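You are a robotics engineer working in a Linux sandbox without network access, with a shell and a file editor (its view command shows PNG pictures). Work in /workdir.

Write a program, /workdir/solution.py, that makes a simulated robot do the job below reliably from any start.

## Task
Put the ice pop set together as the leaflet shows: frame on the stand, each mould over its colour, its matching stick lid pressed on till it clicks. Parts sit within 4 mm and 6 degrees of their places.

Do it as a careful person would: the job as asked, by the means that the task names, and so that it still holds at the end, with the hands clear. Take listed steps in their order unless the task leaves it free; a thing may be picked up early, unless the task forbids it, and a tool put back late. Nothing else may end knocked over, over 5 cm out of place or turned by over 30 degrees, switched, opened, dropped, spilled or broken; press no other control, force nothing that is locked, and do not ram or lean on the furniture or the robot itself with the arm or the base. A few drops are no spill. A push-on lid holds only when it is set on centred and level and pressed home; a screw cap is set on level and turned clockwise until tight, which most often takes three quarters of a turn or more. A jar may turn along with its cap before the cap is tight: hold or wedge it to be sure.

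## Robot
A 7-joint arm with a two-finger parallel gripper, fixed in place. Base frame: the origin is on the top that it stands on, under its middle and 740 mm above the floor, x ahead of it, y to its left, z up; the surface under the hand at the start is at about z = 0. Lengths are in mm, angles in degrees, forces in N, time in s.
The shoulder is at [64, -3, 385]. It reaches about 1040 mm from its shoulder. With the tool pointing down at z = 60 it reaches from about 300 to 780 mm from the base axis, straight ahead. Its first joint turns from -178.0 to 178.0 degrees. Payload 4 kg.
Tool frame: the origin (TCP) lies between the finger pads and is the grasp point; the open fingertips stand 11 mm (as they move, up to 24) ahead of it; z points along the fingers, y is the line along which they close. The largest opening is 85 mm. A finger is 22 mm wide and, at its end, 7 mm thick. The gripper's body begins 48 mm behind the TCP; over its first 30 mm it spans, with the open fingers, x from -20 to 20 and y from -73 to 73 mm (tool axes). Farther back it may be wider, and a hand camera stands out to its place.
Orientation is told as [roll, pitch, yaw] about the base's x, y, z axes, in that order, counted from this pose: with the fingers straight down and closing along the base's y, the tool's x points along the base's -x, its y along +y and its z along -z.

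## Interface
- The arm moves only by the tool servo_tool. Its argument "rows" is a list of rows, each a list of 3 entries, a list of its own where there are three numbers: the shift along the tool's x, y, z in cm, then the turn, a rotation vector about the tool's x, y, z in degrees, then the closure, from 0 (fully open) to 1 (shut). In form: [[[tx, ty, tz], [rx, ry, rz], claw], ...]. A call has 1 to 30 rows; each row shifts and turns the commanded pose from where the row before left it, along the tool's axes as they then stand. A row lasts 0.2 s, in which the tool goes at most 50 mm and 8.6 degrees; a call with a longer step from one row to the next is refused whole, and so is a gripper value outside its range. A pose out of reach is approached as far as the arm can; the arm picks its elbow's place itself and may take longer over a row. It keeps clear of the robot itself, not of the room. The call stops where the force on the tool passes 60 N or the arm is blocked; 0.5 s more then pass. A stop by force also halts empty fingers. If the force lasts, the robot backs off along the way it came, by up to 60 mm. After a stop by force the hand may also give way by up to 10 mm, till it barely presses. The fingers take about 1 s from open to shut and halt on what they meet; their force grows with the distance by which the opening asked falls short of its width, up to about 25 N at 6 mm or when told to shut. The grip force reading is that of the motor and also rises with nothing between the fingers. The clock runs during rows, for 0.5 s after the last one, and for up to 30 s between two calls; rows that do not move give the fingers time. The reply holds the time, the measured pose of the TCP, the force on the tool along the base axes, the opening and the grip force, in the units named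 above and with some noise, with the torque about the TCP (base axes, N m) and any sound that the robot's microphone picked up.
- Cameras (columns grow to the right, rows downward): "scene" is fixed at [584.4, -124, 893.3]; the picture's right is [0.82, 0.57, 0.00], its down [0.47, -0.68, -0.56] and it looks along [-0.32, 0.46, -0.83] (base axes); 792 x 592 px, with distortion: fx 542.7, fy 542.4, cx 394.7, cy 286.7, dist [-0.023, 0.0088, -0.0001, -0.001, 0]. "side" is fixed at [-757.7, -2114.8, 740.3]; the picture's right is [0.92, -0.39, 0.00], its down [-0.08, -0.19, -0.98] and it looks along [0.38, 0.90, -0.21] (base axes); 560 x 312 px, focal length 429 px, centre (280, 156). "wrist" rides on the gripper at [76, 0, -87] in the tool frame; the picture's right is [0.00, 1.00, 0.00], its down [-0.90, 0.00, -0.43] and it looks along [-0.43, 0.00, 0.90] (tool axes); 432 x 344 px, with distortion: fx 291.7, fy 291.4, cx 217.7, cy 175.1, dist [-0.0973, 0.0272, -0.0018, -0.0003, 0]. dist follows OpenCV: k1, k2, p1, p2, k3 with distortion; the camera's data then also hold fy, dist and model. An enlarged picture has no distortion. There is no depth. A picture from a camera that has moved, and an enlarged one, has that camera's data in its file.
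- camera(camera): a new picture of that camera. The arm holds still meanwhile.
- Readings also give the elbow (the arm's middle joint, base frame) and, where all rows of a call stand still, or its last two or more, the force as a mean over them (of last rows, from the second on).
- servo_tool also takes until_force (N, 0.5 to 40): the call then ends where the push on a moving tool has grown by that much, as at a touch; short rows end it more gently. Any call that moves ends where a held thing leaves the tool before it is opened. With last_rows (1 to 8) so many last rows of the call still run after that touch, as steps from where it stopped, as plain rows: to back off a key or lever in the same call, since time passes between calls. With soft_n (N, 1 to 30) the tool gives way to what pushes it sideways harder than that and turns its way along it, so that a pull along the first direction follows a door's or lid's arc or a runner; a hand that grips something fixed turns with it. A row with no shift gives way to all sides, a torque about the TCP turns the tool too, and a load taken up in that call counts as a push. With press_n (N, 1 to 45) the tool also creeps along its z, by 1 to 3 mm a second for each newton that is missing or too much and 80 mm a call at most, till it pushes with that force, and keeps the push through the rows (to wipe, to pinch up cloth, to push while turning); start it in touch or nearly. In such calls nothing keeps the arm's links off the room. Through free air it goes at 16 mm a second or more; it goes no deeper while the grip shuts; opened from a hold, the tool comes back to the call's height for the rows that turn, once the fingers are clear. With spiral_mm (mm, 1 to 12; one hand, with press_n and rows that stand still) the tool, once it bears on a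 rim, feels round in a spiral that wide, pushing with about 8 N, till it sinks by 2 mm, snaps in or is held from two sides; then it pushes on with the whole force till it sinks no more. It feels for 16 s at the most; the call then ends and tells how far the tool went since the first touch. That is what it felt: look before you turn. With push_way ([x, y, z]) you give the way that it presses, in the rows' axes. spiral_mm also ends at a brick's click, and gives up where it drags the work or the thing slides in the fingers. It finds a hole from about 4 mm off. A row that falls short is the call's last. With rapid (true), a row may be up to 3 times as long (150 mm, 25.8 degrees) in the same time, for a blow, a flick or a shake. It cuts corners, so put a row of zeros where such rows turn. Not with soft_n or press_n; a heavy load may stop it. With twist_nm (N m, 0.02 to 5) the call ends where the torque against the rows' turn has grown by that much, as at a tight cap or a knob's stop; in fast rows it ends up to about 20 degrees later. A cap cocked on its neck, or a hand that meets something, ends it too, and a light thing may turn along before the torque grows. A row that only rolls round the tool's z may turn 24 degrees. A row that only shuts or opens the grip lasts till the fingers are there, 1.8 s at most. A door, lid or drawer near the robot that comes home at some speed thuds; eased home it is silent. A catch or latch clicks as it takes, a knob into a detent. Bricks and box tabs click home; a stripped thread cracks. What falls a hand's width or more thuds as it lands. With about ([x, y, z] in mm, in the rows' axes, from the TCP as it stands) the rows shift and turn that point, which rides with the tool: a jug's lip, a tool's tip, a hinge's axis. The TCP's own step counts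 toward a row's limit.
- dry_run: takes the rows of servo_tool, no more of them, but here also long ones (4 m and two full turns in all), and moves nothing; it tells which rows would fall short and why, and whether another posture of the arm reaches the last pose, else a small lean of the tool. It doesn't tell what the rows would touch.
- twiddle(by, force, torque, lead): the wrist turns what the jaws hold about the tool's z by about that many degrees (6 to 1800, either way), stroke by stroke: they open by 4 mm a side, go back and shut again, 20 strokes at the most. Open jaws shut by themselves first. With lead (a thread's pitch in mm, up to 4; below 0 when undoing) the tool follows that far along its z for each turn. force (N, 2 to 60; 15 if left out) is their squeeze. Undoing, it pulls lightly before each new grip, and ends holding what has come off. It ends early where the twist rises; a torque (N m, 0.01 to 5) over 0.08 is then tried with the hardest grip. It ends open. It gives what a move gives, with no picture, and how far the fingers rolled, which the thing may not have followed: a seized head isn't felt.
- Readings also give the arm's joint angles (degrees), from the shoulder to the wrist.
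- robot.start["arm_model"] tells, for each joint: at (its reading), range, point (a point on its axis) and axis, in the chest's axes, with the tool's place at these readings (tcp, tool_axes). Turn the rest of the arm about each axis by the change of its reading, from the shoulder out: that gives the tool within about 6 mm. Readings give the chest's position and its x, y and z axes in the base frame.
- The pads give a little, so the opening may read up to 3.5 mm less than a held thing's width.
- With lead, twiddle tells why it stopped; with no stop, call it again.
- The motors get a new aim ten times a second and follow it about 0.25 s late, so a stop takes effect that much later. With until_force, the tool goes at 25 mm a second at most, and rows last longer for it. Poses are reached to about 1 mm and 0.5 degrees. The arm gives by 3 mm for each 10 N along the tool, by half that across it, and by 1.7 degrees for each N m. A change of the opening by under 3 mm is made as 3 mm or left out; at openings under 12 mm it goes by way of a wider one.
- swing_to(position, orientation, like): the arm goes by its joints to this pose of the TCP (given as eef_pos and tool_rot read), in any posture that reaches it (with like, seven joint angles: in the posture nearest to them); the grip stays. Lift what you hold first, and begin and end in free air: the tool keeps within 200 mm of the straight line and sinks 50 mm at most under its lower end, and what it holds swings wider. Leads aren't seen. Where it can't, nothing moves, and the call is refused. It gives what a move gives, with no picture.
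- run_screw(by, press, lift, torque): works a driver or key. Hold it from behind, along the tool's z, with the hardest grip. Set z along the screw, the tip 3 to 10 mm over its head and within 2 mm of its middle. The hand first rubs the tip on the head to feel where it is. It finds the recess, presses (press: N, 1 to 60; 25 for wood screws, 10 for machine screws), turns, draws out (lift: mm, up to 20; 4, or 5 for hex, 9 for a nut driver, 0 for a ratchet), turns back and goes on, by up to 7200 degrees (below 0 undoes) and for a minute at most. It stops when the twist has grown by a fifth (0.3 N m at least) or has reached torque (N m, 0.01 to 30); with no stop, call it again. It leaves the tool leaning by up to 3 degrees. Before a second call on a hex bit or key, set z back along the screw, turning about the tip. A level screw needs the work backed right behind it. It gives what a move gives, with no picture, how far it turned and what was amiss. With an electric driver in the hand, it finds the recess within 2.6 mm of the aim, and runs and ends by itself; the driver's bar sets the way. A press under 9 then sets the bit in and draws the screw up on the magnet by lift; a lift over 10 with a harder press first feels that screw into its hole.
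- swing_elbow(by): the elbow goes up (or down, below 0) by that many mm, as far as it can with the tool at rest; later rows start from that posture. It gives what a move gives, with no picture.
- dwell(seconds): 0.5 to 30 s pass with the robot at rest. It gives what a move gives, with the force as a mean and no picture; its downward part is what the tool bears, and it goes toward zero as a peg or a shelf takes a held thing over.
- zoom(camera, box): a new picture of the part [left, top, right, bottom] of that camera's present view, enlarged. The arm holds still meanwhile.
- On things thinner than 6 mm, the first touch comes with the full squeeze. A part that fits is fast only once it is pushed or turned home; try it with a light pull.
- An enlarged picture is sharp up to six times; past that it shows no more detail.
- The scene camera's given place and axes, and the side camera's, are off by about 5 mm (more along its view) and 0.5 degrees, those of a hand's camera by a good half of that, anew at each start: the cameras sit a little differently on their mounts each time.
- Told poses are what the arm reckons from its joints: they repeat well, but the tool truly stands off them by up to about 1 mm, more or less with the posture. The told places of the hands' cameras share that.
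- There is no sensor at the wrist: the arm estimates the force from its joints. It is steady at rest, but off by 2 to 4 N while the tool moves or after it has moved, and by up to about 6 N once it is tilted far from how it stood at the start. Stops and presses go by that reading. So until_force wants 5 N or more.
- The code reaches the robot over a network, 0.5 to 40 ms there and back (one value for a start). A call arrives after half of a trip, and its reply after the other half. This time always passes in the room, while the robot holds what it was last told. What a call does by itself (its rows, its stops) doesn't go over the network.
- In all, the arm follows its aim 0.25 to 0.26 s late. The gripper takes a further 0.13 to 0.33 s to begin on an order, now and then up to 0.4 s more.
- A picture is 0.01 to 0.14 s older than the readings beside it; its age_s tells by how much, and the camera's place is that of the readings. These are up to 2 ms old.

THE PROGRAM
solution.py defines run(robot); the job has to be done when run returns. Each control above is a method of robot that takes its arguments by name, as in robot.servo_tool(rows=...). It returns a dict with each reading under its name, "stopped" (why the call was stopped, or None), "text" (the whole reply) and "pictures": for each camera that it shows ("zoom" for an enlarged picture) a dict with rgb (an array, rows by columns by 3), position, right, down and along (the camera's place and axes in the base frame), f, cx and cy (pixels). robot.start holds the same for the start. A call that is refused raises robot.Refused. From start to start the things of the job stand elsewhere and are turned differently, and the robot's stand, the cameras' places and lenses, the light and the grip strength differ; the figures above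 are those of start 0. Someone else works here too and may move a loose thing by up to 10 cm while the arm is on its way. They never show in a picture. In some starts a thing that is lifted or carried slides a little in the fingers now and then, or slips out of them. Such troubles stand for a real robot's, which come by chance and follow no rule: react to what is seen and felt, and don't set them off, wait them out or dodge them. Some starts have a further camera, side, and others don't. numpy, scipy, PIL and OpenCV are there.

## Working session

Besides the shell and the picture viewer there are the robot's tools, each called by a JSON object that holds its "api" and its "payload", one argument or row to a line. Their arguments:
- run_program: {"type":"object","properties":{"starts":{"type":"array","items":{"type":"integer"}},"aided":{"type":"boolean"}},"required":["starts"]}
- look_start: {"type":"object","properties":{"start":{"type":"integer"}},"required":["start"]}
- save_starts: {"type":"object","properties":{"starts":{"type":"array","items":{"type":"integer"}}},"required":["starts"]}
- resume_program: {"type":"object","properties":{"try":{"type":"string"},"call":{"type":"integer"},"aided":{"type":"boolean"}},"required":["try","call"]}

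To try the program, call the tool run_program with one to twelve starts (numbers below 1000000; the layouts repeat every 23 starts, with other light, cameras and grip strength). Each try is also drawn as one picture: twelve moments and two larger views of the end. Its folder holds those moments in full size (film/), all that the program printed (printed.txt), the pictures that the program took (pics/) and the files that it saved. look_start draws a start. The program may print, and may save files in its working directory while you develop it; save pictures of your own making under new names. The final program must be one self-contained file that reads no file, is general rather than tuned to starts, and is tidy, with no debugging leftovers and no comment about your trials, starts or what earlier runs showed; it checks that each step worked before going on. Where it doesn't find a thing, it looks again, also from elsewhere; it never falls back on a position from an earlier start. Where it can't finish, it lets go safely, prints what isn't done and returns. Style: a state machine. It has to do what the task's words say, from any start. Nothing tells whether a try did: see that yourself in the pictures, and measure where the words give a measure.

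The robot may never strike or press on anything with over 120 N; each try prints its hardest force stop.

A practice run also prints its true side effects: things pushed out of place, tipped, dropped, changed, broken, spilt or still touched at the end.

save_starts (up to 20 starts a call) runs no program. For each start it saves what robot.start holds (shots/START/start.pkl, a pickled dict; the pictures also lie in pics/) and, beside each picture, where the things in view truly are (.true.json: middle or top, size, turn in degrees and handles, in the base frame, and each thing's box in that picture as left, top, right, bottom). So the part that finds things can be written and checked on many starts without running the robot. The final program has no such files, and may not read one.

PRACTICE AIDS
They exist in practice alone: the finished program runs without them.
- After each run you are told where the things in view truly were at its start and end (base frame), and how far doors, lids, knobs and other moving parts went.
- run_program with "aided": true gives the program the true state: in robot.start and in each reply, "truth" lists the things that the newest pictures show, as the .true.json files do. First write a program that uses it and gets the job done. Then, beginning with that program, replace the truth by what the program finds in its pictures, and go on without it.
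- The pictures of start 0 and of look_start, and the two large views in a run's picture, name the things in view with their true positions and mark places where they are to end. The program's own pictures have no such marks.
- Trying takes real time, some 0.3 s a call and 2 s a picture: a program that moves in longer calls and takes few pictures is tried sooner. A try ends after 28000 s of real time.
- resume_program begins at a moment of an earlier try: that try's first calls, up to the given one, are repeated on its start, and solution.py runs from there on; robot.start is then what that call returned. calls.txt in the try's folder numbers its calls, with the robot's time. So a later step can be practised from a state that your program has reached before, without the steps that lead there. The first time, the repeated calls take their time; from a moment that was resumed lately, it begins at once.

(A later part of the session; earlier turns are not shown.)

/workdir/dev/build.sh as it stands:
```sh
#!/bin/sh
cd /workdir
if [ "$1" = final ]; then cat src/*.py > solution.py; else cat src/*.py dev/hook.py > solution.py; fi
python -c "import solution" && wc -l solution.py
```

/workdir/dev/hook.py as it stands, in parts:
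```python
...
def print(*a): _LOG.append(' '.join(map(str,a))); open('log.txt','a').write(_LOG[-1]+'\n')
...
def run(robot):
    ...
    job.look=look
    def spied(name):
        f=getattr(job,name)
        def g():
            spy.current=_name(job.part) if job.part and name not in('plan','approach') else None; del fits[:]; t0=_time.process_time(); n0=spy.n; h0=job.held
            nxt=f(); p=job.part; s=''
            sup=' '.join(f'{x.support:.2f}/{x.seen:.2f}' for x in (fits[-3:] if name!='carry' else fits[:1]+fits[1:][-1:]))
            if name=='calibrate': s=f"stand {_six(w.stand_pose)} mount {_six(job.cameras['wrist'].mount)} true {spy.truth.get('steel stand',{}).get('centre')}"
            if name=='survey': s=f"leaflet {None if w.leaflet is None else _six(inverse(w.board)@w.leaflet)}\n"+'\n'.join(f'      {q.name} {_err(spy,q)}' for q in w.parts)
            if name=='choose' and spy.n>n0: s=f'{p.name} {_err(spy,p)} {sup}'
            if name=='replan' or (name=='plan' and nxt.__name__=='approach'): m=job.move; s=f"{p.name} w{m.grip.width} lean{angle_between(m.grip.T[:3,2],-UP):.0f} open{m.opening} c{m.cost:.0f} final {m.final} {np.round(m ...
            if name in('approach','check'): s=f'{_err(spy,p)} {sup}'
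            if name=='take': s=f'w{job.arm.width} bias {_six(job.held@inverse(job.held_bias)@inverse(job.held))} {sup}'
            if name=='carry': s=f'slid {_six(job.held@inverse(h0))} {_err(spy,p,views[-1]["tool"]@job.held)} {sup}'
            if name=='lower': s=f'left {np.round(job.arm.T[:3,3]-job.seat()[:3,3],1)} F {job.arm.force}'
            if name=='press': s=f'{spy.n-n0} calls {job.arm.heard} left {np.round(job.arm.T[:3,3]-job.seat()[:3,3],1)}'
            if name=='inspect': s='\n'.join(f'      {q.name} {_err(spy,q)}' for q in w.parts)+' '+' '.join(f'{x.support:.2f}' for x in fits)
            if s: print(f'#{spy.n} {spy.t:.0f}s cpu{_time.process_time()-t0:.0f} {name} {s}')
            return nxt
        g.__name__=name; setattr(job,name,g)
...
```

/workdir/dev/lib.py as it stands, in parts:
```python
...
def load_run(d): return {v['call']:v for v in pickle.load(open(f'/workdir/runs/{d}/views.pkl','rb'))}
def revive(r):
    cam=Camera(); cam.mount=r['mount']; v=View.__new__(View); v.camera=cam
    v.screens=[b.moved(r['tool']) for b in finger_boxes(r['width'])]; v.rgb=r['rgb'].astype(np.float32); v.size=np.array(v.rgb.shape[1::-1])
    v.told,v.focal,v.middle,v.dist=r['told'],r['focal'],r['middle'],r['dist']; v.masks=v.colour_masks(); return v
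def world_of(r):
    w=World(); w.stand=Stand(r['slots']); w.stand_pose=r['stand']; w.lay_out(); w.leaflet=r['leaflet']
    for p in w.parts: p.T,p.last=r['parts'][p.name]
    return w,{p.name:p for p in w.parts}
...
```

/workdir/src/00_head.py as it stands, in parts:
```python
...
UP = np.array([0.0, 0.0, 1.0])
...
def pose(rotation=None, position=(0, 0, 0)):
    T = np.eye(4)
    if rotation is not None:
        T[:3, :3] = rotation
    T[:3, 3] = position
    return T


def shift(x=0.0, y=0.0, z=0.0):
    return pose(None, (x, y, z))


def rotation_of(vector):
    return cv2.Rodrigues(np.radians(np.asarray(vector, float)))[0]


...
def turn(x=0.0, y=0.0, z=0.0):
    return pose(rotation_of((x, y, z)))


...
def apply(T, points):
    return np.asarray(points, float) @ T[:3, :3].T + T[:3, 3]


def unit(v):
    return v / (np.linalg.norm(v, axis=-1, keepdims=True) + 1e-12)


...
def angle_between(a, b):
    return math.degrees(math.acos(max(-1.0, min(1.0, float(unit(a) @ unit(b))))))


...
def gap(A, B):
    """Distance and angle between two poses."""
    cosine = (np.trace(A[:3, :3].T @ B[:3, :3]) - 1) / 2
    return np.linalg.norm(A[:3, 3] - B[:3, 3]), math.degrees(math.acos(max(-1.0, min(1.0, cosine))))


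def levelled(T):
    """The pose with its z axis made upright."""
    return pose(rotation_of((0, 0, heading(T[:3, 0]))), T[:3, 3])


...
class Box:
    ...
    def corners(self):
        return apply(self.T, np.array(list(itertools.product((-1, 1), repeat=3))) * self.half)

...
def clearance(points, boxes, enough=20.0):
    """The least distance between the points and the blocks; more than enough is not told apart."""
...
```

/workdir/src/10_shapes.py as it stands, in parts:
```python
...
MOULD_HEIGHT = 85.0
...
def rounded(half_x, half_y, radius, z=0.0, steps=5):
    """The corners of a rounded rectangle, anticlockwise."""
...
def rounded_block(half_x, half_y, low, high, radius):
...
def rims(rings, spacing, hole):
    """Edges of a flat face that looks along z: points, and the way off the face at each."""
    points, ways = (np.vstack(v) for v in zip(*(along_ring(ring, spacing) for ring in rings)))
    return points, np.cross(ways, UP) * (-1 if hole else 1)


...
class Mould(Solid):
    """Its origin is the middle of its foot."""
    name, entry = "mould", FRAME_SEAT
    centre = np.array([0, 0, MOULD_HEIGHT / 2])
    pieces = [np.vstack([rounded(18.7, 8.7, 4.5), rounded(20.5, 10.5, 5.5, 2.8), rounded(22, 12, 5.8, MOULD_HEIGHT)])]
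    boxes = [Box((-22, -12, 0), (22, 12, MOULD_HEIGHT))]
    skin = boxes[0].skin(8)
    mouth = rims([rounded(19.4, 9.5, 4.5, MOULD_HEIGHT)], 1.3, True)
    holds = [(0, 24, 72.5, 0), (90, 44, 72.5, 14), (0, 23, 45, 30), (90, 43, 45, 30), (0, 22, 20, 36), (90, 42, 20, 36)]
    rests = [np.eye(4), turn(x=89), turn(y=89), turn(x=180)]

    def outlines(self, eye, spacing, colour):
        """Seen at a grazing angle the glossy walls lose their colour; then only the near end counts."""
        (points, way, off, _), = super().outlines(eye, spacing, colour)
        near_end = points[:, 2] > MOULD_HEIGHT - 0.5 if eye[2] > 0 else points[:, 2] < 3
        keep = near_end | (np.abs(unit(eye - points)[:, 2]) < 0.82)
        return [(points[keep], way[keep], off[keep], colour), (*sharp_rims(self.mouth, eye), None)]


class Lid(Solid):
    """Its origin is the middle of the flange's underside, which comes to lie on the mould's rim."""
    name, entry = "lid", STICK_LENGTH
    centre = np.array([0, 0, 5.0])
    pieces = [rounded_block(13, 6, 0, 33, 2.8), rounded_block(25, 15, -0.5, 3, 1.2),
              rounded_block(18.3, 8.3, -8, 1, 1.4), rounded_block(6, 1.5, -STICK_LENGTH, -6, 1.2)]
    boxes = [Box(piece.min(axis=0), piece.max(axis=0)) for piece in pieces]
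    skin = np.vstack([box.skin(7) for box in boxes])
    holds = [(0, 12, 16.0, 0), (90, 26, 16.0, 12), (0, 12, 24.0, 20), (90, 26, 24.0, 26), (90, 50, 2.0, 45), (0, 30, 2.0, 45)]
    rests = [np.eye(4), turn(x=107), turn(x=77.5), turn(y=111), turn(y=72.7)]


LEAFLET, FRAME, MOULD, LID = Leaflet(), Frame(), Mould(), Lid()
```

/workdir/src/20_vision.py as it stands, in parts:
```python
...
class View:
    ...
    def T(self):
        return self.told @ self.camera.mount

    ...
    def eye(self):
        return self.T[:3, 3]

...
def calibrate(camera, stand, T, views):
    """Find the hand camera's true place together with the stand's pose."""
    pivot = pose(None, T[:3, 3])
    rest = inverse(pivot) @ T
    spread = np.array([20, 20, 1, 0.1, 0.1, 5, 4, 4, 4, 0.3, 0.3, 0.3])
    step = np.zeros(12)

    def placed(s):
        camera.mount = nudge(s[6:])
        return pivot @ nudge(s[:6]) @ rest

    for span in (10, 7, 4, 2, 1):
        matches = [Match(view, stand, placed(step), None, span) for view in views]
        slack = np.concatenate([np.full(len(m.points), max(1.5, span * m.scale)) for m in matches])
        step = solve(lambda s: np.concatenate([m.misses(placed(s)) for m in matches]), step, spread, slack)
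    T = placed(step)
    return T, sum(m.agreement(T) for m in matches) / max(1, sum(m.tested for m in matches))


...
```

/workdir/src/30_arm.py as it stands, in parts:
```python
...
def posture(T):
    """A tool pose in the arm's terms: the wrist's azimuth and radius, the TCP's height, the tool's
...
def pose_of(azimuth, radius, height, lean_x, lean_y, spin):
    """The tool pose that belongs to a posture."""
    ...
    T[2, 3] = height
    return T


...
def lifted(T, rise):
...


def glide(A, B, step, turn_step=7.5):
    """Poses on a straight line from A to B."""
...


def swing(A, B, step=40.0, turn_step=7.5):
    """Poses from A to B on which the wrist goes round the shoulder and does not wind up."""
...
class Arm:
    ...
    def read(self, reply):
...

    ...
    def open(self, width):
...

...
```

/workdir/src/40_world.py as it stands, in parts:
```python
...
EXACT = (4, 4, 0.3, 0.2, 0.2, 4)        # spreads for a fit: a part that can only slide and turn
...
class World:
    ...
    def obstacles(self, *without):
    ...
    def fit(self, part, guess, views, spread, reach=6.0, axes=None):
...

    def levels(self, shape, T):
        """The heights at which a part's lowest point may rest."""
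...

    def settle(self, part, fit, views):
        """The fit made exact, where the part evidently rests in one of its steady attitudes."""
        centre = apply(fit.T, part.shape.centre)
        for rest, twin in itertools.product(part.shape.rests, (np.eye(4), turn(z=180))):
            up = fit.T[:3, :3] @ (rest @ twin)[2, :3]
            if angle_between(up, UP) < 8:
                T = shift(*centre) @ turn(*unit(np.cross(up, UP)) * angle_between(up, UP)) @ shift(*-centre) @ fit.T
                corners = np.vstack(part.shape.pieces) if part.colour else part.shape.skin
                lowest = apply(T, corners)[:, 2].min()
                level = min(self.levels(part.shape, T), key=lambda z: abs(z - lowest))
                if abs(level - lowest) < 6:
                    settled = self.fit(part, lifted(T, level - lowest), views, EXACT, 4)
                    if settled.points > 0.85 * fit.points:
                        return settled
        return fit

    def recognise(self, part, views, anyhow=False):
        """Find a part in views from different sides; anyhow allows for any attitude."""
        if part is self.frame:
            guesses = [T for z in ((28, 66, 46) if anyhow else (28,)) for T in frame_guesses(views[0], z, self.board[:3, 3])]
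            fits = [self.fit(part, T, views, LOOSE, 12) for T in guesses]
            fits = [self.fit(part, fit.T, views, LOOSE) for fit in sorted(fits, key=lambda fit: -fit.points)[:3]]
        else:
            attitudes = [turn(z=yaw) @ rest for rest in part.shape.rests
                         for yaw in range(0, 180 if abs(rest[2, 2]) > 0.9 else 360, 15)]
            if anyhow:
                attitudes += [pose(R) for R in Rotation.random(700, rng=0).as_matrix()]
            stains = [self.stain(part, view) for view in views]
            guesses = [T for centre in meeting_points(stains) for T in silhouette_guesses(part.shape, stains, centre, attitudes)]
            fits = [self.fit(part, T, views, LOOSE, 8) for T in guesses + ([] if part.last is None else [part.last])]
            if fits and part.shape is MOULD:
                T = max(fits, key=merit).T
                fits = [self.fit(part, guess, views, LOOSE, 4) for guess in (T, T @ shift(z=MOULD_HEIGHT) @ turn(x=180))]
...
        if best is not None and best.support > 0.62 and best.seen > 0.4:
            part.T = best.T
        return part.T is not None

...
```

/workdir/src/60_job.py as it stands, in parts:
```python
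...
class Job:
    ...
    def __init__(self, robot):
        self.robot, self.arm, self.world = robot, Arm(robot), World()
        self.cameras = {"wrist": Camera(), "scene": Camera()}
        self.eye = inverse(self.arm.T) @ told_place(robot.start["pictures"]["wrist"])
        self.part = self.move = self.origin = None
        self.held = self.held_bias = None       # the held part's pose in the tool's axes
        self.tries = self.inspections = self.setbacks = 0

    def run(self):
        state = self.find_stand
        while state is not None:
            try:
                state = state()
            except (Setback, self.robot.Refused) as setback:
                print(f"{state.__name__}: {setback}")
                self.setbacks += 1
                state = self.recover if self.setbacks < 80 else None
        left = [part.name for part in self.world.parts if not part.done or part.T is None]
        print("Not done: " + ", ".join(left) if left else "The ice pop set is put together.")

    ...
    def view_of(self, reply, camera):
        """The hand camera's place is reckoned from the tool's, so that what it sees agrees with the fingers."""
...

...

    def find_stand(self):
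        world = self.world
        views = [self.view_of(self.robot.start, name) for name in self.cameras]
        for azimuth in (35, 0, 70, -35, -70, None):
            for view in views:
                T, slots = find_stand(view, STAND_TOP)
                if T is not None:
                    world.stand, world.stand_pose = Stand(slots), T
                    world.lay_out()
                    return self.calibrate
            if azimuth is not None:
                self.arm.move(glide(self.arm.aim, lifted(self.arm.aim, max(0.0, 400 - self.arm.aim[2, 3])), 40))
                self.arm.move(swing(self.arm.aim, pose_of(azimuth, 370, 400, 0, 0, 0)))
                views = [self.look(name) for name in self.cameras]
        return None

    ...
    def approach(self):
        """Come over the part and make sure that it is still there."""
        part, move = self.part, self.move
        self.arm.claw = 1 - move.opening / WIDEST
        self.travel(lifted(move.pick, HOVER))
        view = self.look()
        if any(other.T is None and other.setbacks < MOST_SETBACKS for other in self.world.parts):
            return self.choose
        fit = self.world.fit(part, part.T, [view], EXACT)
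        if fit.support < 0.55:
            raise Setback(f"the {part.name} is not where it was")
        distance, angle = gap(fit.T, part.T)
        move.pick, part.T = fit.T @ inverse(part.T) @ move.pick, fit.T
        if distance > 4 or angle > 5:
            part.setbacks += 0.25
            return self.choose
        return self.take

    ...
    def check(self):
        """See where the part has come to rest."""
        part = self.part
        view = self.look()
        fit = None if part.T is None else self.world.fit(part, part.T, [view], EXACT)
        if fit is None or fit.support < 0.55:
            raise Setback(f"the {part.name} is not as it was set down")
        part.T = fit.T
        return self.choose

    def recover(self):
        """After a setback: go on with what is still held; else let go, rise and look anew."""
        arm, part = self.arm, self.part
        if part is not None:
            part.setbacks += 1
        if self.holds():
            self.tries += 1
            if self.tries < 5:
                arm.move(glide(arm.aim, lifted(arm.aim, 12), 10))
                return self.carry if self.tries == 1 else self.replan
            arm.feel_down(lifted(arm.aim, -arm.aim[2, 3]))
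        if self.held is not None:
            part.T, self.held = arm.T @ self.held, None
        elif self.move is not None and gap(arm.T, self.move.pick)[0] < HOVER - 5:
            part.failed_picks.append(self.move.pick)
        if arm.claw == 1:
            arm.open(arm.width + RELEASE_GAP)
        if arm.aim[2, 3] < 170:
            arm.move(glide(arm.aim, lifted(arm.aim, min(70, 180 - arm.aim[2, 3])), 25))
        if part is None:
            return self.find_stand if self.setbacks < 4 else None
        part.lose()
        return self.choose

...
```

View /workdir/dev/g.png

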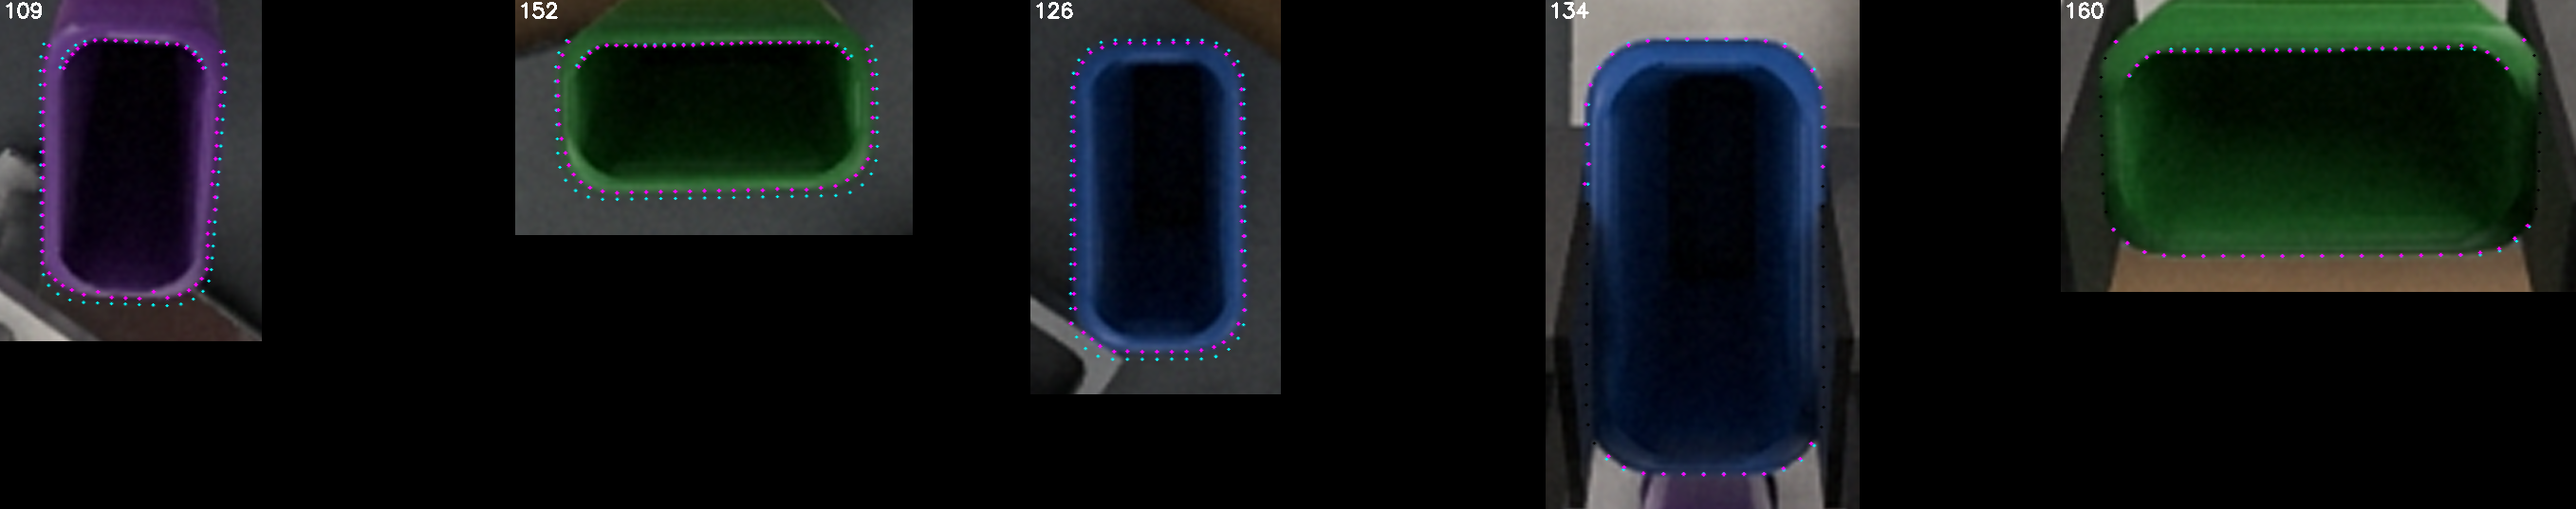

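```bash
cd /workdir; cat > dev/t7.py <<'E'
exec(open('/workdir/dev/lib.py').read())
np.set_printoptions(suppress=True,linewidth=200,precision=2)
import os
C=[]
for d in sorted(glob.glob('/workdir/runs/010*')):
    if d.endswith('13'): continue
    R=load_run(os.path.basename(d)); K=sorted(R)
    for k,k2 in zip(K[12:],K[13:]):
        r=R[k]
        if r['held'] is None and R[k2]['held'] is not None:
            w,P=world_of(r); p=P[r['part']]
            if p.colour and p.T[2,2]>.99:
                G=levelled(p.T); G[2,3]=14 if p.shape is MOULD else 80; C.append((w,p,G,revive(r)))
def ev(shape,label):
    S=[];Z=[]
    for w,p,G,v in C:
        if p.shape is shape:
            S.append(w.fit(p,G,[v],EXACT).support); Z.append(w.fit(p,G,[v],(4,4,4,.2,.2,4)).T[2,3]-G[2,3])
    print(label,len(S),'support',np.round([np.mean(S),*np.percentile(S,[0,5])],3),'dz',np.round([np.mean(Z),np.std(Z)],2),flush=True)
for a,b,rr in((22,12,5.8),(21.7,11.8,5.8),(21.7,11.8,6.5),(21.7,11.8,5),(21.5,11.8,5.8),(21.5,11.6,5.8),(21.7,11.6,5.8)):
    Mould.pieces=[np.vstack([rounded(18.7, 8.7, 4.5), rounded(20.5, 10.5, 5.5, 2.8), rounded(a,b,rr, MOULD_HEIGHT)])]; ev(MOULD,(a,b,rr))
Mould.pieces=[np.vstack([rounded(18.7, 8.7, 4.5), rounded(20.5, 10.5, 5.5, 2.8), rounded(21.6,11.7,5.8, MOULD_HEIGHT)])]
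for a,b in((19.4,9.5),(19.1,9.2),(18.8,8.9),(19.7,9.8)):
    Mould.mouth=rims([rounded(a,b,4.5, MOULD_HEIGHT)], 1.3, True); ev(MOULD,('mouth',a,b))
for a,b in((25,15),(24.8,14.8),(24.6,14.7)):
    Lid.pieces=[Lid.pieces[0],rounded_block(a,b,-.5,3,1.2),*Lid.pieces[2:]]; ev(LID,(a,b))
E
python dev/t7.py
```

```text
(22, 12, 5.8) 67 support [0.82 0.6  0.68] dz [-2.63  1.38]
(21.7, 11.8, 5.8) 67 support [0.87 0.51 0.75] dz [-1.13  1.33]
(21.7, 11.8, 6.5) 67 support [0.89 0.52 0.77] dz [-0.81  1.34]
(21.7, 11.8, 5) 67 support [0.85 0.54 0.74] dz [-1.39  1.36]
(21.5, 11.8, 5.8) 67 support [0.89 0.53 0.78] dz [-0.8   1.31]
(21.5, 11.6, 5.8) 67 support [0.86 0.5  0.76] dz [0.07 1.33]
(21.7, 11.6, 5.8) 67 support [0.84 0.52 0.76] dz [-0.26  1.37]
('mouth', 19.4, 9.5) 67 support [0.87 0.48 0.79] dz [-0.51  1.35]
('mouth', 19.1, 9.2) 67 support [0.91 0.49 0.83] dz [0.13 1.3 ]
('mouth', 18.8, 8.9) 67 support [0.91 0.43 0.84] dz [0.77 1.34]
('mouth', 19.7, 9.8) 67 support [0.81 0.49 0.74] dz [-1.07  1.41]
(25, 15) 66 support [0.89 0.8  0.83] dz [-2.17  0.58]
(24.8, 14.8) 66 support [0.92 0.85 0.87] dz [-0.94  0.57]
(24.6, 14.7) 66 support [0.92 0.85 0.87] dz [-0.05  0.62]
```

```bash
cd /workdir; cat > dev/ed.py <<'E'
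def sub(f,a,b,n=1):
    import glob
    f=glob.glob(f'/workdir/src/{f}*')[0] if f[0].isdigit() else f
    s=open(f).read(); assert s.count(a)>=1,(f,a); open(f,'w').write(s.replace(a,b) if n==0 else s.replace(a,b,n))
def between(f,a,b,new):
    import glob
    f=glob.glob(f'/workdir/src/{f}*')[0] if f[0].isdigit() else f
    s=open(f).read(); i=s.index(a); j=s.index(b,i) if b else len(s); open(f,'w').write(s[:i]+new+s[j:])
E
python - <<'E'
exec(open('/workdir/dev/ed.py').read())
sub('10',"rounded(22, 12, 5.8, MOULD_HEIGHT)","rounded(21.6, 11.75, 6.3, MOULD_HEIGHT)")
sub('10',"rounded(19.4, 9.5, 4.5, MOULD_HEIGHT)","rounded(19.1, 9.2, 4.5, MOULD_HEIGHT)")
sub('10',"rounded_block(25, 15, -0.5, 3, 1.2)","rounded_block(24.7, 14.75, -0.5, 3, 1.2)")
sub('20',"[20, 20, 1, 0.1","[20, 20, 0.5, 0.1")
between('40',"    def settle(self","    def recognise(self",'''    def settle(self, part, fit, views):
        """The fit made exact where the part rests in a steady attitude, as it must unless something props it."""
        shape, centre = part.shape, apply(fit.T, part.shape.centre)
        ups = [fit.T[:3, :3] @ (rest @ twin)[2, :3] for rest in shape.rests for twin in (np.eye(4), turn(z=180))]
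        up = max(ups, key=lambda up: up[2])
        tilt = angle_between(up, UP)
        T = shift(*centre) @ turn(*unit(np.cross(up, UP)) * tilt) @ shift(*-centre) @ fit.T
        lowest = apply(T, np.vstack(shape.pieces) if part.colour else shape.skin)[:, 2].min()
        level = min(self.levels(shape, T), key=lambda z: abs(z - lowest))
        if tilt > 14 or abs(level - lowest) > 7:
            return fit
        props = [box for box in self.obstacles(part) if box.corners()[:, 2].max() > level + 3]
        propped = tilt > 4 and clearance(apply(fit.T, shape.skin), props) < 3
        settled = self.fit(part, lifted(T, level - lowest), views, EXACT, 5)
        return settled if settled.points > (0.92 if propped else 0.6) * fit.points else fit

''')
sub('40',"""        fits = [self.settle(part, fit, views) for fit in sorted(fits, key=merit)[-2:]]
        best = max(fits, key=merit, default=None)
        if best is not None and best.support > 0.62 and best.seen > 0.4:
            part.T = best.T
""","""        best = max(fits, key=merit, default=None)
        if best is not None and best.support > 0.62 and best.seen > 0.4:
            part.T = self.settle(part, best, views).T
""")
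sub('60',"        state = self.find_stand\n","        state = self.unwind\n")
sub('60',"""    def find_stand(self):
        world = self.world
        views = [self.view_of(self.robot.start, name) for name in self.cameras]
""","""    def unwind(self):
        \"\"\"Rise, and roll the wrist back towards the middle of its range.\"\"\"
        arm, spin = self.arm, posture(self.arm.aim)[5]
        if abs(spin) > 120 and spin * arm.joints[6] < 0:
            spin -= math.copysign(360, spin)
        risen = lifted(arm.aim, max(0.0, 340 - arm.aim[2, 3]))
        unwound = pose(rotation_of((0, 0, np.clip(spin, -90, 90) - spin)) @ risen[:3, :3], risen[:3, 3])
        arm.move(glide(arm.aim, risen, 40) + glide(risen, unwound, 40))
        return self.find_stand

    def find_stand(self):
        world, views = self.world, self.first_views
""")
sub('60',"""        self.part = self.move = self.origin = None
""","""        self.first_views = [self.view_of(robot.start, name) for name in self.cameras]
        self.part = self.move = self.origin = None
""")
sub('60',"""                self.arm.move(glide(self.arm.aim, lifted(self.arm.aim, max(0.0, 400 - self.arm.aim[2, 3])), 40))
                self.arm.move(swing(self.arm.aim, pose_of(azimuth, 370, 400, 0, 0, 0)))
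""","""                self.arm.move(swing(self.arm.aim, pose_of(azimuth, 370, 380, 0, 0, 0)))
""")
sub('60',"if fit.support < 0.55:","if fit.support < 0.5:")
sub('60',"fit is None or fit.support < 0.55:","fit is None or fit.support < 0.5:")
sub('60',"return self.find_stand if self.setbacks < 4 else None","return self.unwind if self.setbacks < 4 else None")
sub('/workdir/dev/hook.py',"""            if name=='calibrate': s=f"stand""","""            if name=='calibrate': s=f"{job.arm.joints} stand""")
sub('/workdir/dev/hook.py',"""    def spied(name):""","""    om=job.arm.move
    def move(poses):
        try: om(poses)
        except Setback: print(f'      #{spy.n} ! move off {np.round(job.arm.T[:3,3]-poses[-1][:3,3],1)} {gap(job.arm.T,poses[-1])[1]:.1f} joints {job.arm.joints} F {job.arm.force}'); raise
    job.arm.move=move
    def spied(name):""")
E
dev/build.sh
cat > dev/t8.py <<'E'
exec(open('/workdir/dev/lib.py').read())
np.set_printoptions(suppress=True,linewidth=200,precision=1)
import os
def nm(p): return 'white frame' if p.colour is None else p.colour+(' pop mould' if p.shape is MOULD else ' stick lid')
for d in sys.argv[1:]:
    R=load_run(d); K=sorted(R); k0=next(i for i,k in enumerate(K) if R[k]['part']); V=[revive(R[k]) for k in K[k0-8:k0]]
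    w,P=world_of(R[K[k0]]); out=[]; t0=time.time()
    for p in w.parts: p.T=p.last=None
    for p in (w.frame,*w.lids.values(),*w.moulds.values()):
        w.recognise(p,V[2:4] if p is w.frame else V)
        if p.T is None: out.append(p.name+' LOST'); continue
        t=next(R[k] for k in K[k0-8:] if nm(p) in R[k]['truth'])['truth'][nm(p)]
        e=apply(p.T,{FRAME:(0,0,6),MOULD:(0,0,42.5),LID:(0,0,-14)}[p.shape])-t['centre']; ti=angle_between(p.T[:3,2],UP)
        if abs(e).max()>2.5 or abs(ti-t['tilt'])>1: out.append(f'{p.name} {e} t{ti:.1f}')
    print(d,f'{time.time()-t0:.0f}s',out,flush=True)
E
python dev/t8.py 010_start7 010_start12 010_start18 & python dev/t8.py 010_start10 010_start4 009_start6; wait
```

```text
1679 solution.py
010_start10 11s []
010_start7 13s ['orange mould [ 3.2  1.  -0.8] t0.0', 'purple mould [ 2.8  2.  -0.6] t0.0', 'green mould [ 2.8  0.4 -0.7] t0.0']
010_start4 13s []
010_start12 15s []
009_start6 15s []
010_start18 16s []
```

```bash
cd /workdir && ls && ls src dev && wc -l src/*.py && cat dev/build.sh && cat src/00_head.py src/10_shapes.py
```

```text
dev
pics
runs
shots
solution.py
src
start0
dev:
base.py
build.sh
cam.py
col.py
ed.py
g.png
g2.png
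geo.py
gg.py
grid.py
grip_a.png
grip_b.png
hook.py
lib.py
m0.png
m1.png
m2.png
m3.png
mont.py
odd.py
open0.png
open100.png
open30.png
open55.png
rect.py
run_tour.py
see.py
t1.py
t2.py
t3.py
t4.py
t5.py
t6.py
t7.py
t8.py
tt.py

src:
00_head.py
10_shapes.py
20_vision.py
30_arm.py
40_world.py
50_plan.py
60_job.py
  154 src/00_head.py
  171 src/10_shapes.py
  360 src/20_vision.py
  158 src/30_arm.py
  167 src/40_world.py
  178 src/50_plan.py
  413 src/60_job.py
 1601 total
#!/bin/sh
cd /workdir
if [ "$1" = final ]; then cat src/*.py > solution.py; else cat src/*.py dev/hook.py > solution.py; fi
python -c "import solution" && wc -l solution.py
"""Put the ice pop set together: frame on the stand, moulds over their colours, lids clicked on.

Parts are found by fitting their shapes to the cameras' pictures. The hand camera is calibrated on
the stand's colour patches. A planner picks grips that the arm can reach without touching anything;
a part that cannot go to its place in one grip is first set down nearby and taken anew.
Lengths are in mm, angles in degrees, forces in N. Poses are 4 x 4 matrices in the base frame.
"""
import dataclasses
import functools
import itertools
import math

import cv2
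import numpy as np
from scipy.spatial.transform import Rotation

# ------------------------------------------------------------------------------------ geometry

UP = np.array([0.0, 0.0, 1.0])
TOOL_DOWN = np.diag([-1.0, 1.0, -1.0])


def pose(rotation=None, position=(0, 0, 0)):
    T = np.eye(4)
    if rotation is not None:
        T[:3, :3] = rotation
    T[:3, 3] = position
    return T


def shift(x=0.0, y=0.0, z=0.0):
    return pose(None, (x, y, z))


def rotation_of(vector):
    return cv2.Rodrigues(np.radians(np.asarray(vector, float)))[0]


def vector_of(rotation):
    return Rotation.from_matrix(rotation).as_rotvec(degrees=True)


def turn(x=0.0, y=0.0, z=0.0):
    return pose(rotation_of((x, y, z)))


def nudge(step):
    """The small motion given by three shifts and a rotation vector."""
    return pose(rotation_of(step[3:]), step[:3])


def inverse(T):
    return pose(T[:3, :3].T, -T[:3, :3].T @ T[:3, 3])


def apply(T, points):
    return np.asarray(points, float) @ T[:3, :3].T + T[:3, 3]


def unit(v):
    return v / (np.linalg.norm(v, axis=-1, keepdims=True) + 1e-12)


def wrap(angle):
    return (angle + 180.0) % 360.0 - 180.0


def angle_between(a, b):
    return math.degrees(math.acos(max(-1.0, min(1.0, float(unit(a) @ unit(b))))))


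def heading(v):
    return math.degrees(math.atan2(v[1], v[0]))


def towards(azimuth):
    return np.array([math.cos(math.radians(azimuth)), math.sin(math.radians(azimuth)), 0.0])


def gap(A, B):
    """Distance and angle between two poses."""
    cosine = (np.trace(A[:3, :3].T @ B[:3, :3]) - 1) / 2
    return np.linalg.norm(A[:3, 3] - B[:3, 3]), math.degrees(math.acos(max(-1.0, min(1.0, cosine))))


def levelled(T):
    """The pose with its z axis made upright."""
    return pose(rotation_of((0, 0, heading(T[:3, 0]))), T[:3, 3])


def nearest_twin(T, other):
    """All parts look the same after half a turn: the one of the two poses that is nearer to other."""
    return T if T[:3, 0] @ other[:3, 0] >= 0 else T @ turn(z=180)


class Box:
    """A block between two corners, given in the axes of a pose."""

    def __init__(self, low, high, T=None):
        low, high = np.asarray(low, float), np.asarray(high, float)
        self.half = (high - low) / 2
        self.T = (np.eye(4) if T is None else T) @ pose(None, (low + high) / 2)

    def moved(self, T):
        return Box(-self.half, self.half, T @ self.T)

    def local(self, points):
        return (points - self.T[:3, 3]) @ self.T[:3, :3]

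    def distance(self, points):
        beyond = np.abs(self.local(points)) - self.half
        return np.linalg.norm(np.maximum(beyond, 0), axis=-1) + np.minimum(beyond.max(axis=-1), 0)

    def hides(self, eye, points, margin=1.0):
        """Which of the points have this block between them and the eye."""
        start = self.local(eye)
        way = self.local(points) - start
        way[np.abs(way) < 1e-9] = 1e-9
        a, b = (-self.half - margin - start) / way, (self.half + margin - start) / way
        enter, leave = np.minimum(a, b).max(axis=1), np.maximum(a, b).min(axis=1)
        return (enter < leave) & (leave > 0) & (enter < 1 - 2 * margin / np.linalg.norm(way, axis=1))

    def corners(self):
        return apply(self.T, np.array(list(itertools.product((-1, 1), repeat=3))) * self.half)

    def skin(self, spacing):
        """Points that cover the block's surface."""
        axes = [np.linspace(-h, h, max(2, math.ceil(2 * h / spacing) + 1)) for h in self.half]
        grid = np.stack(np.meshgrid(*axes, indexing="ij"), axis=-1).reshape(-1, 3)
        return apply(self.T, grid[(np.abs(grid) >= self.half - 1e-6).any(axis=1)])


def hidden_by(boxes, eye, points):
    hidden = np.zeros(len(points), bool)
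    for box in boxes:
        hidden |= box.hides(eye, points)
    return hidden



def clearance(points, boxes, enough=20.0):
    """The least distance between the points and the blocks; more than enough is not told apart."""
    least, low, high = enough, points.min(axis=0), points.max(axis=0)
    for box in boxes:
        middle, extent = box.T[:3, 3], np.abs(box.T[:3, :3]) @ box.half + least
        if (middle + extent > low).all() and (middle - extent < high).all():
            near = points[points[:, 2] < middle[2] + extent[2]]
            near = near[(np.abs(near - middle) < extent).all(axis=1)]
            if len(near):
                least = min(least, box.distance(near).min())
                if least < 0:
                    break
    return least

# -------------------------------------------------------------------------- shapes of the parts
# Each has its x along its wide side and its z up as it is put together.

SLOTS = [(x, y) for y in (36.0, -36.0) for x in (-68.0, 0.0, 68.0)]
PINS = [(x, y) for x in (-108.0, 108.0) for y in (-52.0, 52.0)]
FRAME_SEAT = 44.0       # the seated frame's top face over the stand's plate
PIN_TOP = 50.0
MOULD_HEIGHT = 85.0
STICK_LENGTH = 61.0     # from the underside of a lid's flange
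STEP_ORDER = ("yellow", "orange", "red", "purple", "blue", "green")     # as in the leaflet


def rounded(half_x, half_y, radius, z=0.0, steps=5):
    """The corners of a rounded rectangle, anticlockwise."""
    ring = []
    for quarter, (sx, sy) in enumerate(((1, 1), (-1, 1), (-1, -1), (1, -1))):
        for a in np.radians(90 * quarter + np.linspace(0, 90, steps)):
            ring.append((sx * (half_x - radius) + radius * math.cos(a),
                         sy * (half_y - radius) + radius * math.sin(a), z))
    return np.array(ring)


def rounded_block(half_x, half_y, low, high, radius):
    rings = []
    for a in np.radians((0, 45, 90)):
        inset, rise = radius * (1 - math.cos(a)), radius * (1 - math.sin(a))
        for z in (low + rise, high - rise):
            rings.append(rounded(half_x - inset, half_y - inset, radius - inset, z, 3))
    return np.unique(np.vstack(rings).round(3), axis=0)


def along_ring(ring, spacing):
    """Evenly spaced points on a closed polygon, and the polygon's direction at each."""
    closed = np.vstack([ring, ring[:1]])
    run = np.r_[0, np.cumsum(np.linalg.norm(np.diff(closed, axis=0), axis=1))]
    at = np.linspace(0, run[-1], max(8, int(run[-1] / spacing)), endpoint=False) + 0.01
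    side = np.searchsorted(run, at) - 1
    way = unit(closed[side + 1] - closed[side])
    return closed[side] + way * (at - run[side])[:, None], way


def rims(rings, spacing, hole):
    """Edges of a flat face that looks along z: points, and the way off the face at each."""
    points, ways = (np.vstack(v) for v in zip(*(along_ring(ring, spacing) for ring in rings)))
    return points, np.cross(ways, UP) * (-1 if hole else 1)


def sharp_rims(edges, eye):
    """Those edges of a face whose wall is turned away from the eye, so that they show sharply."""
    points, off = edges
    sight = unit(eye - points)
    keep = ((sight * off).sum(axis=1) < 0.03) & (sight[:, 2] > 0.25)
    return points[keep], np.cross(UP, off[keep]), off[keep]


class Stand:
    """Its origin is the middle of the plate's top. What is fitted are the six colour patches."""
    centre = np.zeros(3)
    posts = [Box((x - 7, y - 7, 0), (x + 7, y + 7, 38)) for x, y in PINS]
    pins = [Box((x - 3.5, y - 3.5, 38), (x + 3.5, y + 3.5, PIN_TOP)) for x, y in PINS]
    plate = Box((-120, -65, -8), (120, 65, 0))

    def __init__(self, slots):
        self.slots = slots
        around = np.linspace(0, 2 * math.pi, 40, endpoint=False)
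        c, s = np.cos(around), np.sin(around)
        patch = np.c_[26 * c, 16 * s, 0 * c] / ((c ** 4 + s ** 4) ** 0.25)[:, None]
        self.patches = {colour: rims([patch + (*at, 0)], 5, False) for colour, at in slots.items()}

    def outlines(self, eye, spacing, colour):
        return [(points, np.cross(UP, off), off, patch) for patch, (points, off) in self.patches.items()]


class Leaflet:
    """The leaning card. Its origin is the middle of its front edge; x points to its back."""
    centre = np.zeros(3)
    corners = np.array([[0, 210, 0], [0, -210, 0], [185, -210, 265], [185, 210, 265]], float)
    face = turn(y=-heading((185, 265)))
    boxes = [Box((0, -212, -12), (325, 212, 2), face), Box((0, -212, 0), (195, 212, 4)),
             Box((100, -212, 0), (195, 212, 140)), Box((170, -212, 0), (195, 212, 265))]

    def outlines(self, eye, spacing, colour):
        points, way = along_ring(self.corners, 8.0)
        return [(points, way, np.cross(self.face[:3, 2], way) * -1, None)]


# A part's holds are the ways to take it: the turn of the jaws from its thin side, the width there,
# the height, and a cost. Its rests are the attitudes in which it can lie. entry is how far above
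# its place it is clear of what receives it.

class Frame:
    """Its origin is the middle of the plate's top face."""
    name, entry = "frame", 12.0
    centre = np.zeros(3)
    handle = Box((-38, -6, 0), (38, 6, 18))
    boxes = ([Box((-118, a, -6), (118, b, 0)) for a, b in ((-62, -48), (-24, 24), (48, 62))]
             + [Box((a, -62, -6), (b, 62, 0)) for a, b in ((-118, -90), (-46, -22), (22, 46), (90, 118))] + [handle])
    skin = np.vstack([Box((-118, -62, -6), (118, 62, 0)).skin(9), handle.skin(9)])
    edges = [np.vstack(v) for v in zip(
        rims([rounded(22.25, 12.25, 5.2) + (x, y, 0) for x, y in SLOTS], 3.5, True),
        rims([rounded(4.25, 4.25, 4.24) + (x, y, 0) for x, y in PINS], 3.0, True),
        rims([rounded(118, 62, 0.5)], 6.0, False))]
    holds = [(0, 12, 13.0, 0)]
    rests = [np.eye(4)]

    def outlines(self, eye, spacing, colour):
        points, way, off = sharp_rims(self.edges, eye)
        shown = ~self.handle.hides(eye, points)
        return [(points[shown], way[shown], off[shown], None)]


class Solid:
    """A coloured part made of convex pieces, each given by its corner points."""
    pieces = []
    centre = np.zeros(3)

    def outlines(self, eye, spacing, colour):
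        ahead = unit(self.centre - eye)
        across = unit(np.cross(ahead, np.eye(3)[np.abs(ahead).argmin()]))
        axes = np.c_[across, np.cross(ahead, across), ahead]

        def flat(points):
            seen = (points - eye) @ axes
            return (seen[:, :2] / seen[:, 2:] * np.linalg.norm(self.centre - eye)).astype(np.float32)

        rings = [piece[cv2.convexHull(flat(piece), returnPoints=False)[:, 0]] for piece in self.pieces]
        found = []
        for ring in rings:
            points, way = along_ring(ring, spacing)
            keep = np.linalg.norm(np.cross(way, unit(points - eye)), axis=1) > 0.2
            for other in rings:
                if other is not ring:
                    border = flat(other)
                    keep &= np.array([cv2.pointPolygonTest(border, p.tolist(), True) < -1.2 for p in flat(points)])
            found.append((points[keep], way[keep], (points - ring.mean(axis=0))[keep]))
        return [(*(np.vstack(v) for v in zip(*found)), colour)]


class Mould(Solid):
    """Its origin is the middle of its foot."""
    name, entry = "mould", FRAME_SEAT
    centre = np.array([0, 0, MOULD_HEIGHT / 2])
    pieces = [np.vstack([rounded(18.7, 8.7, 4.5), rounded(20.5, 10.5, 5.5, 2.8), rounded(21.6, 11.75, 6.3, MOULD_HEIGHT)])]
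    boxes = [Box((-22, -12, 0), (22, 12, MOULD_HEIGHT))]
    skin = boxes[0].skin(8)
    mouth = rims([rounded(19.1, 9.2, 4.5, MOULD_HEIGHT)], 1.3, True)
    holds = [(0, 24, 72.5, 0), (90, 44, 72.5, 14), (0, 23, 45, 30), (90, 43, 45, 30), (0, 22, 20, 36), (90, 42, 20, 36)]
    rests = [np.eye(4), turn(x=89), turn(y=89), turn(x=180)]

    def outlines(self, eye, spacing, colour):
        """Seen at a grazing angle the glossy walls lose their colour; then only the near end counts."""
        (points, way, off, _), = super().outlines(eye, spacing, colour)
        near_end = points[:, 2] > MOULD_HEIGHT - 0.5 if eye[2] > 0 else points[:, 2] < 3
        keep = near_end | (np.abs(unit(eye - points)[:, 2]) < 0.82)
        return [(points[keep], way[keep], off[keep], colour), (*sharp_rims(self.mouth, eye), None)]


class Lid(Solid):
    """Its origin is the middle of the flange's underside, which comes to lie on the mould's rim."""
    name, entry = "lid", STICK_LENGTH
    centre = np.array([0, 0, 5.0])
    pieces = [rounded_block(13, 6, 0, 33, 2.8), rounded_block(24.7, 14.75, -0.5, 3, 1.2),
              rounded_block(18.3, 8.3, -8, 1, 1.4), rounded_block(6, 1.5, -STICK_LENGTH, -6, 1.2)]
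    boxes = [Box(piece.min(axis=0), piece.max(axis=0)) for piece in pieces]
    skin = np.vstack([box.skin(7) for box in boxes])
    holds = [(0, 12, 16.0, 0), (90, 26, 16.0, 12), (0, 12, 24.0, 20), (90, 26, 24.0, 26), (90, 50, 2.0, 45), (0, 30, 2.0, 45)]
    rests = [np.eye(4), turn(x=107), turn(x=77.5), turn(y=111), turn(y=72.7)]


LEAFLET, FRAME, MOULD, LID = Leaflet(), Frame(), Mould(), Lid()
```

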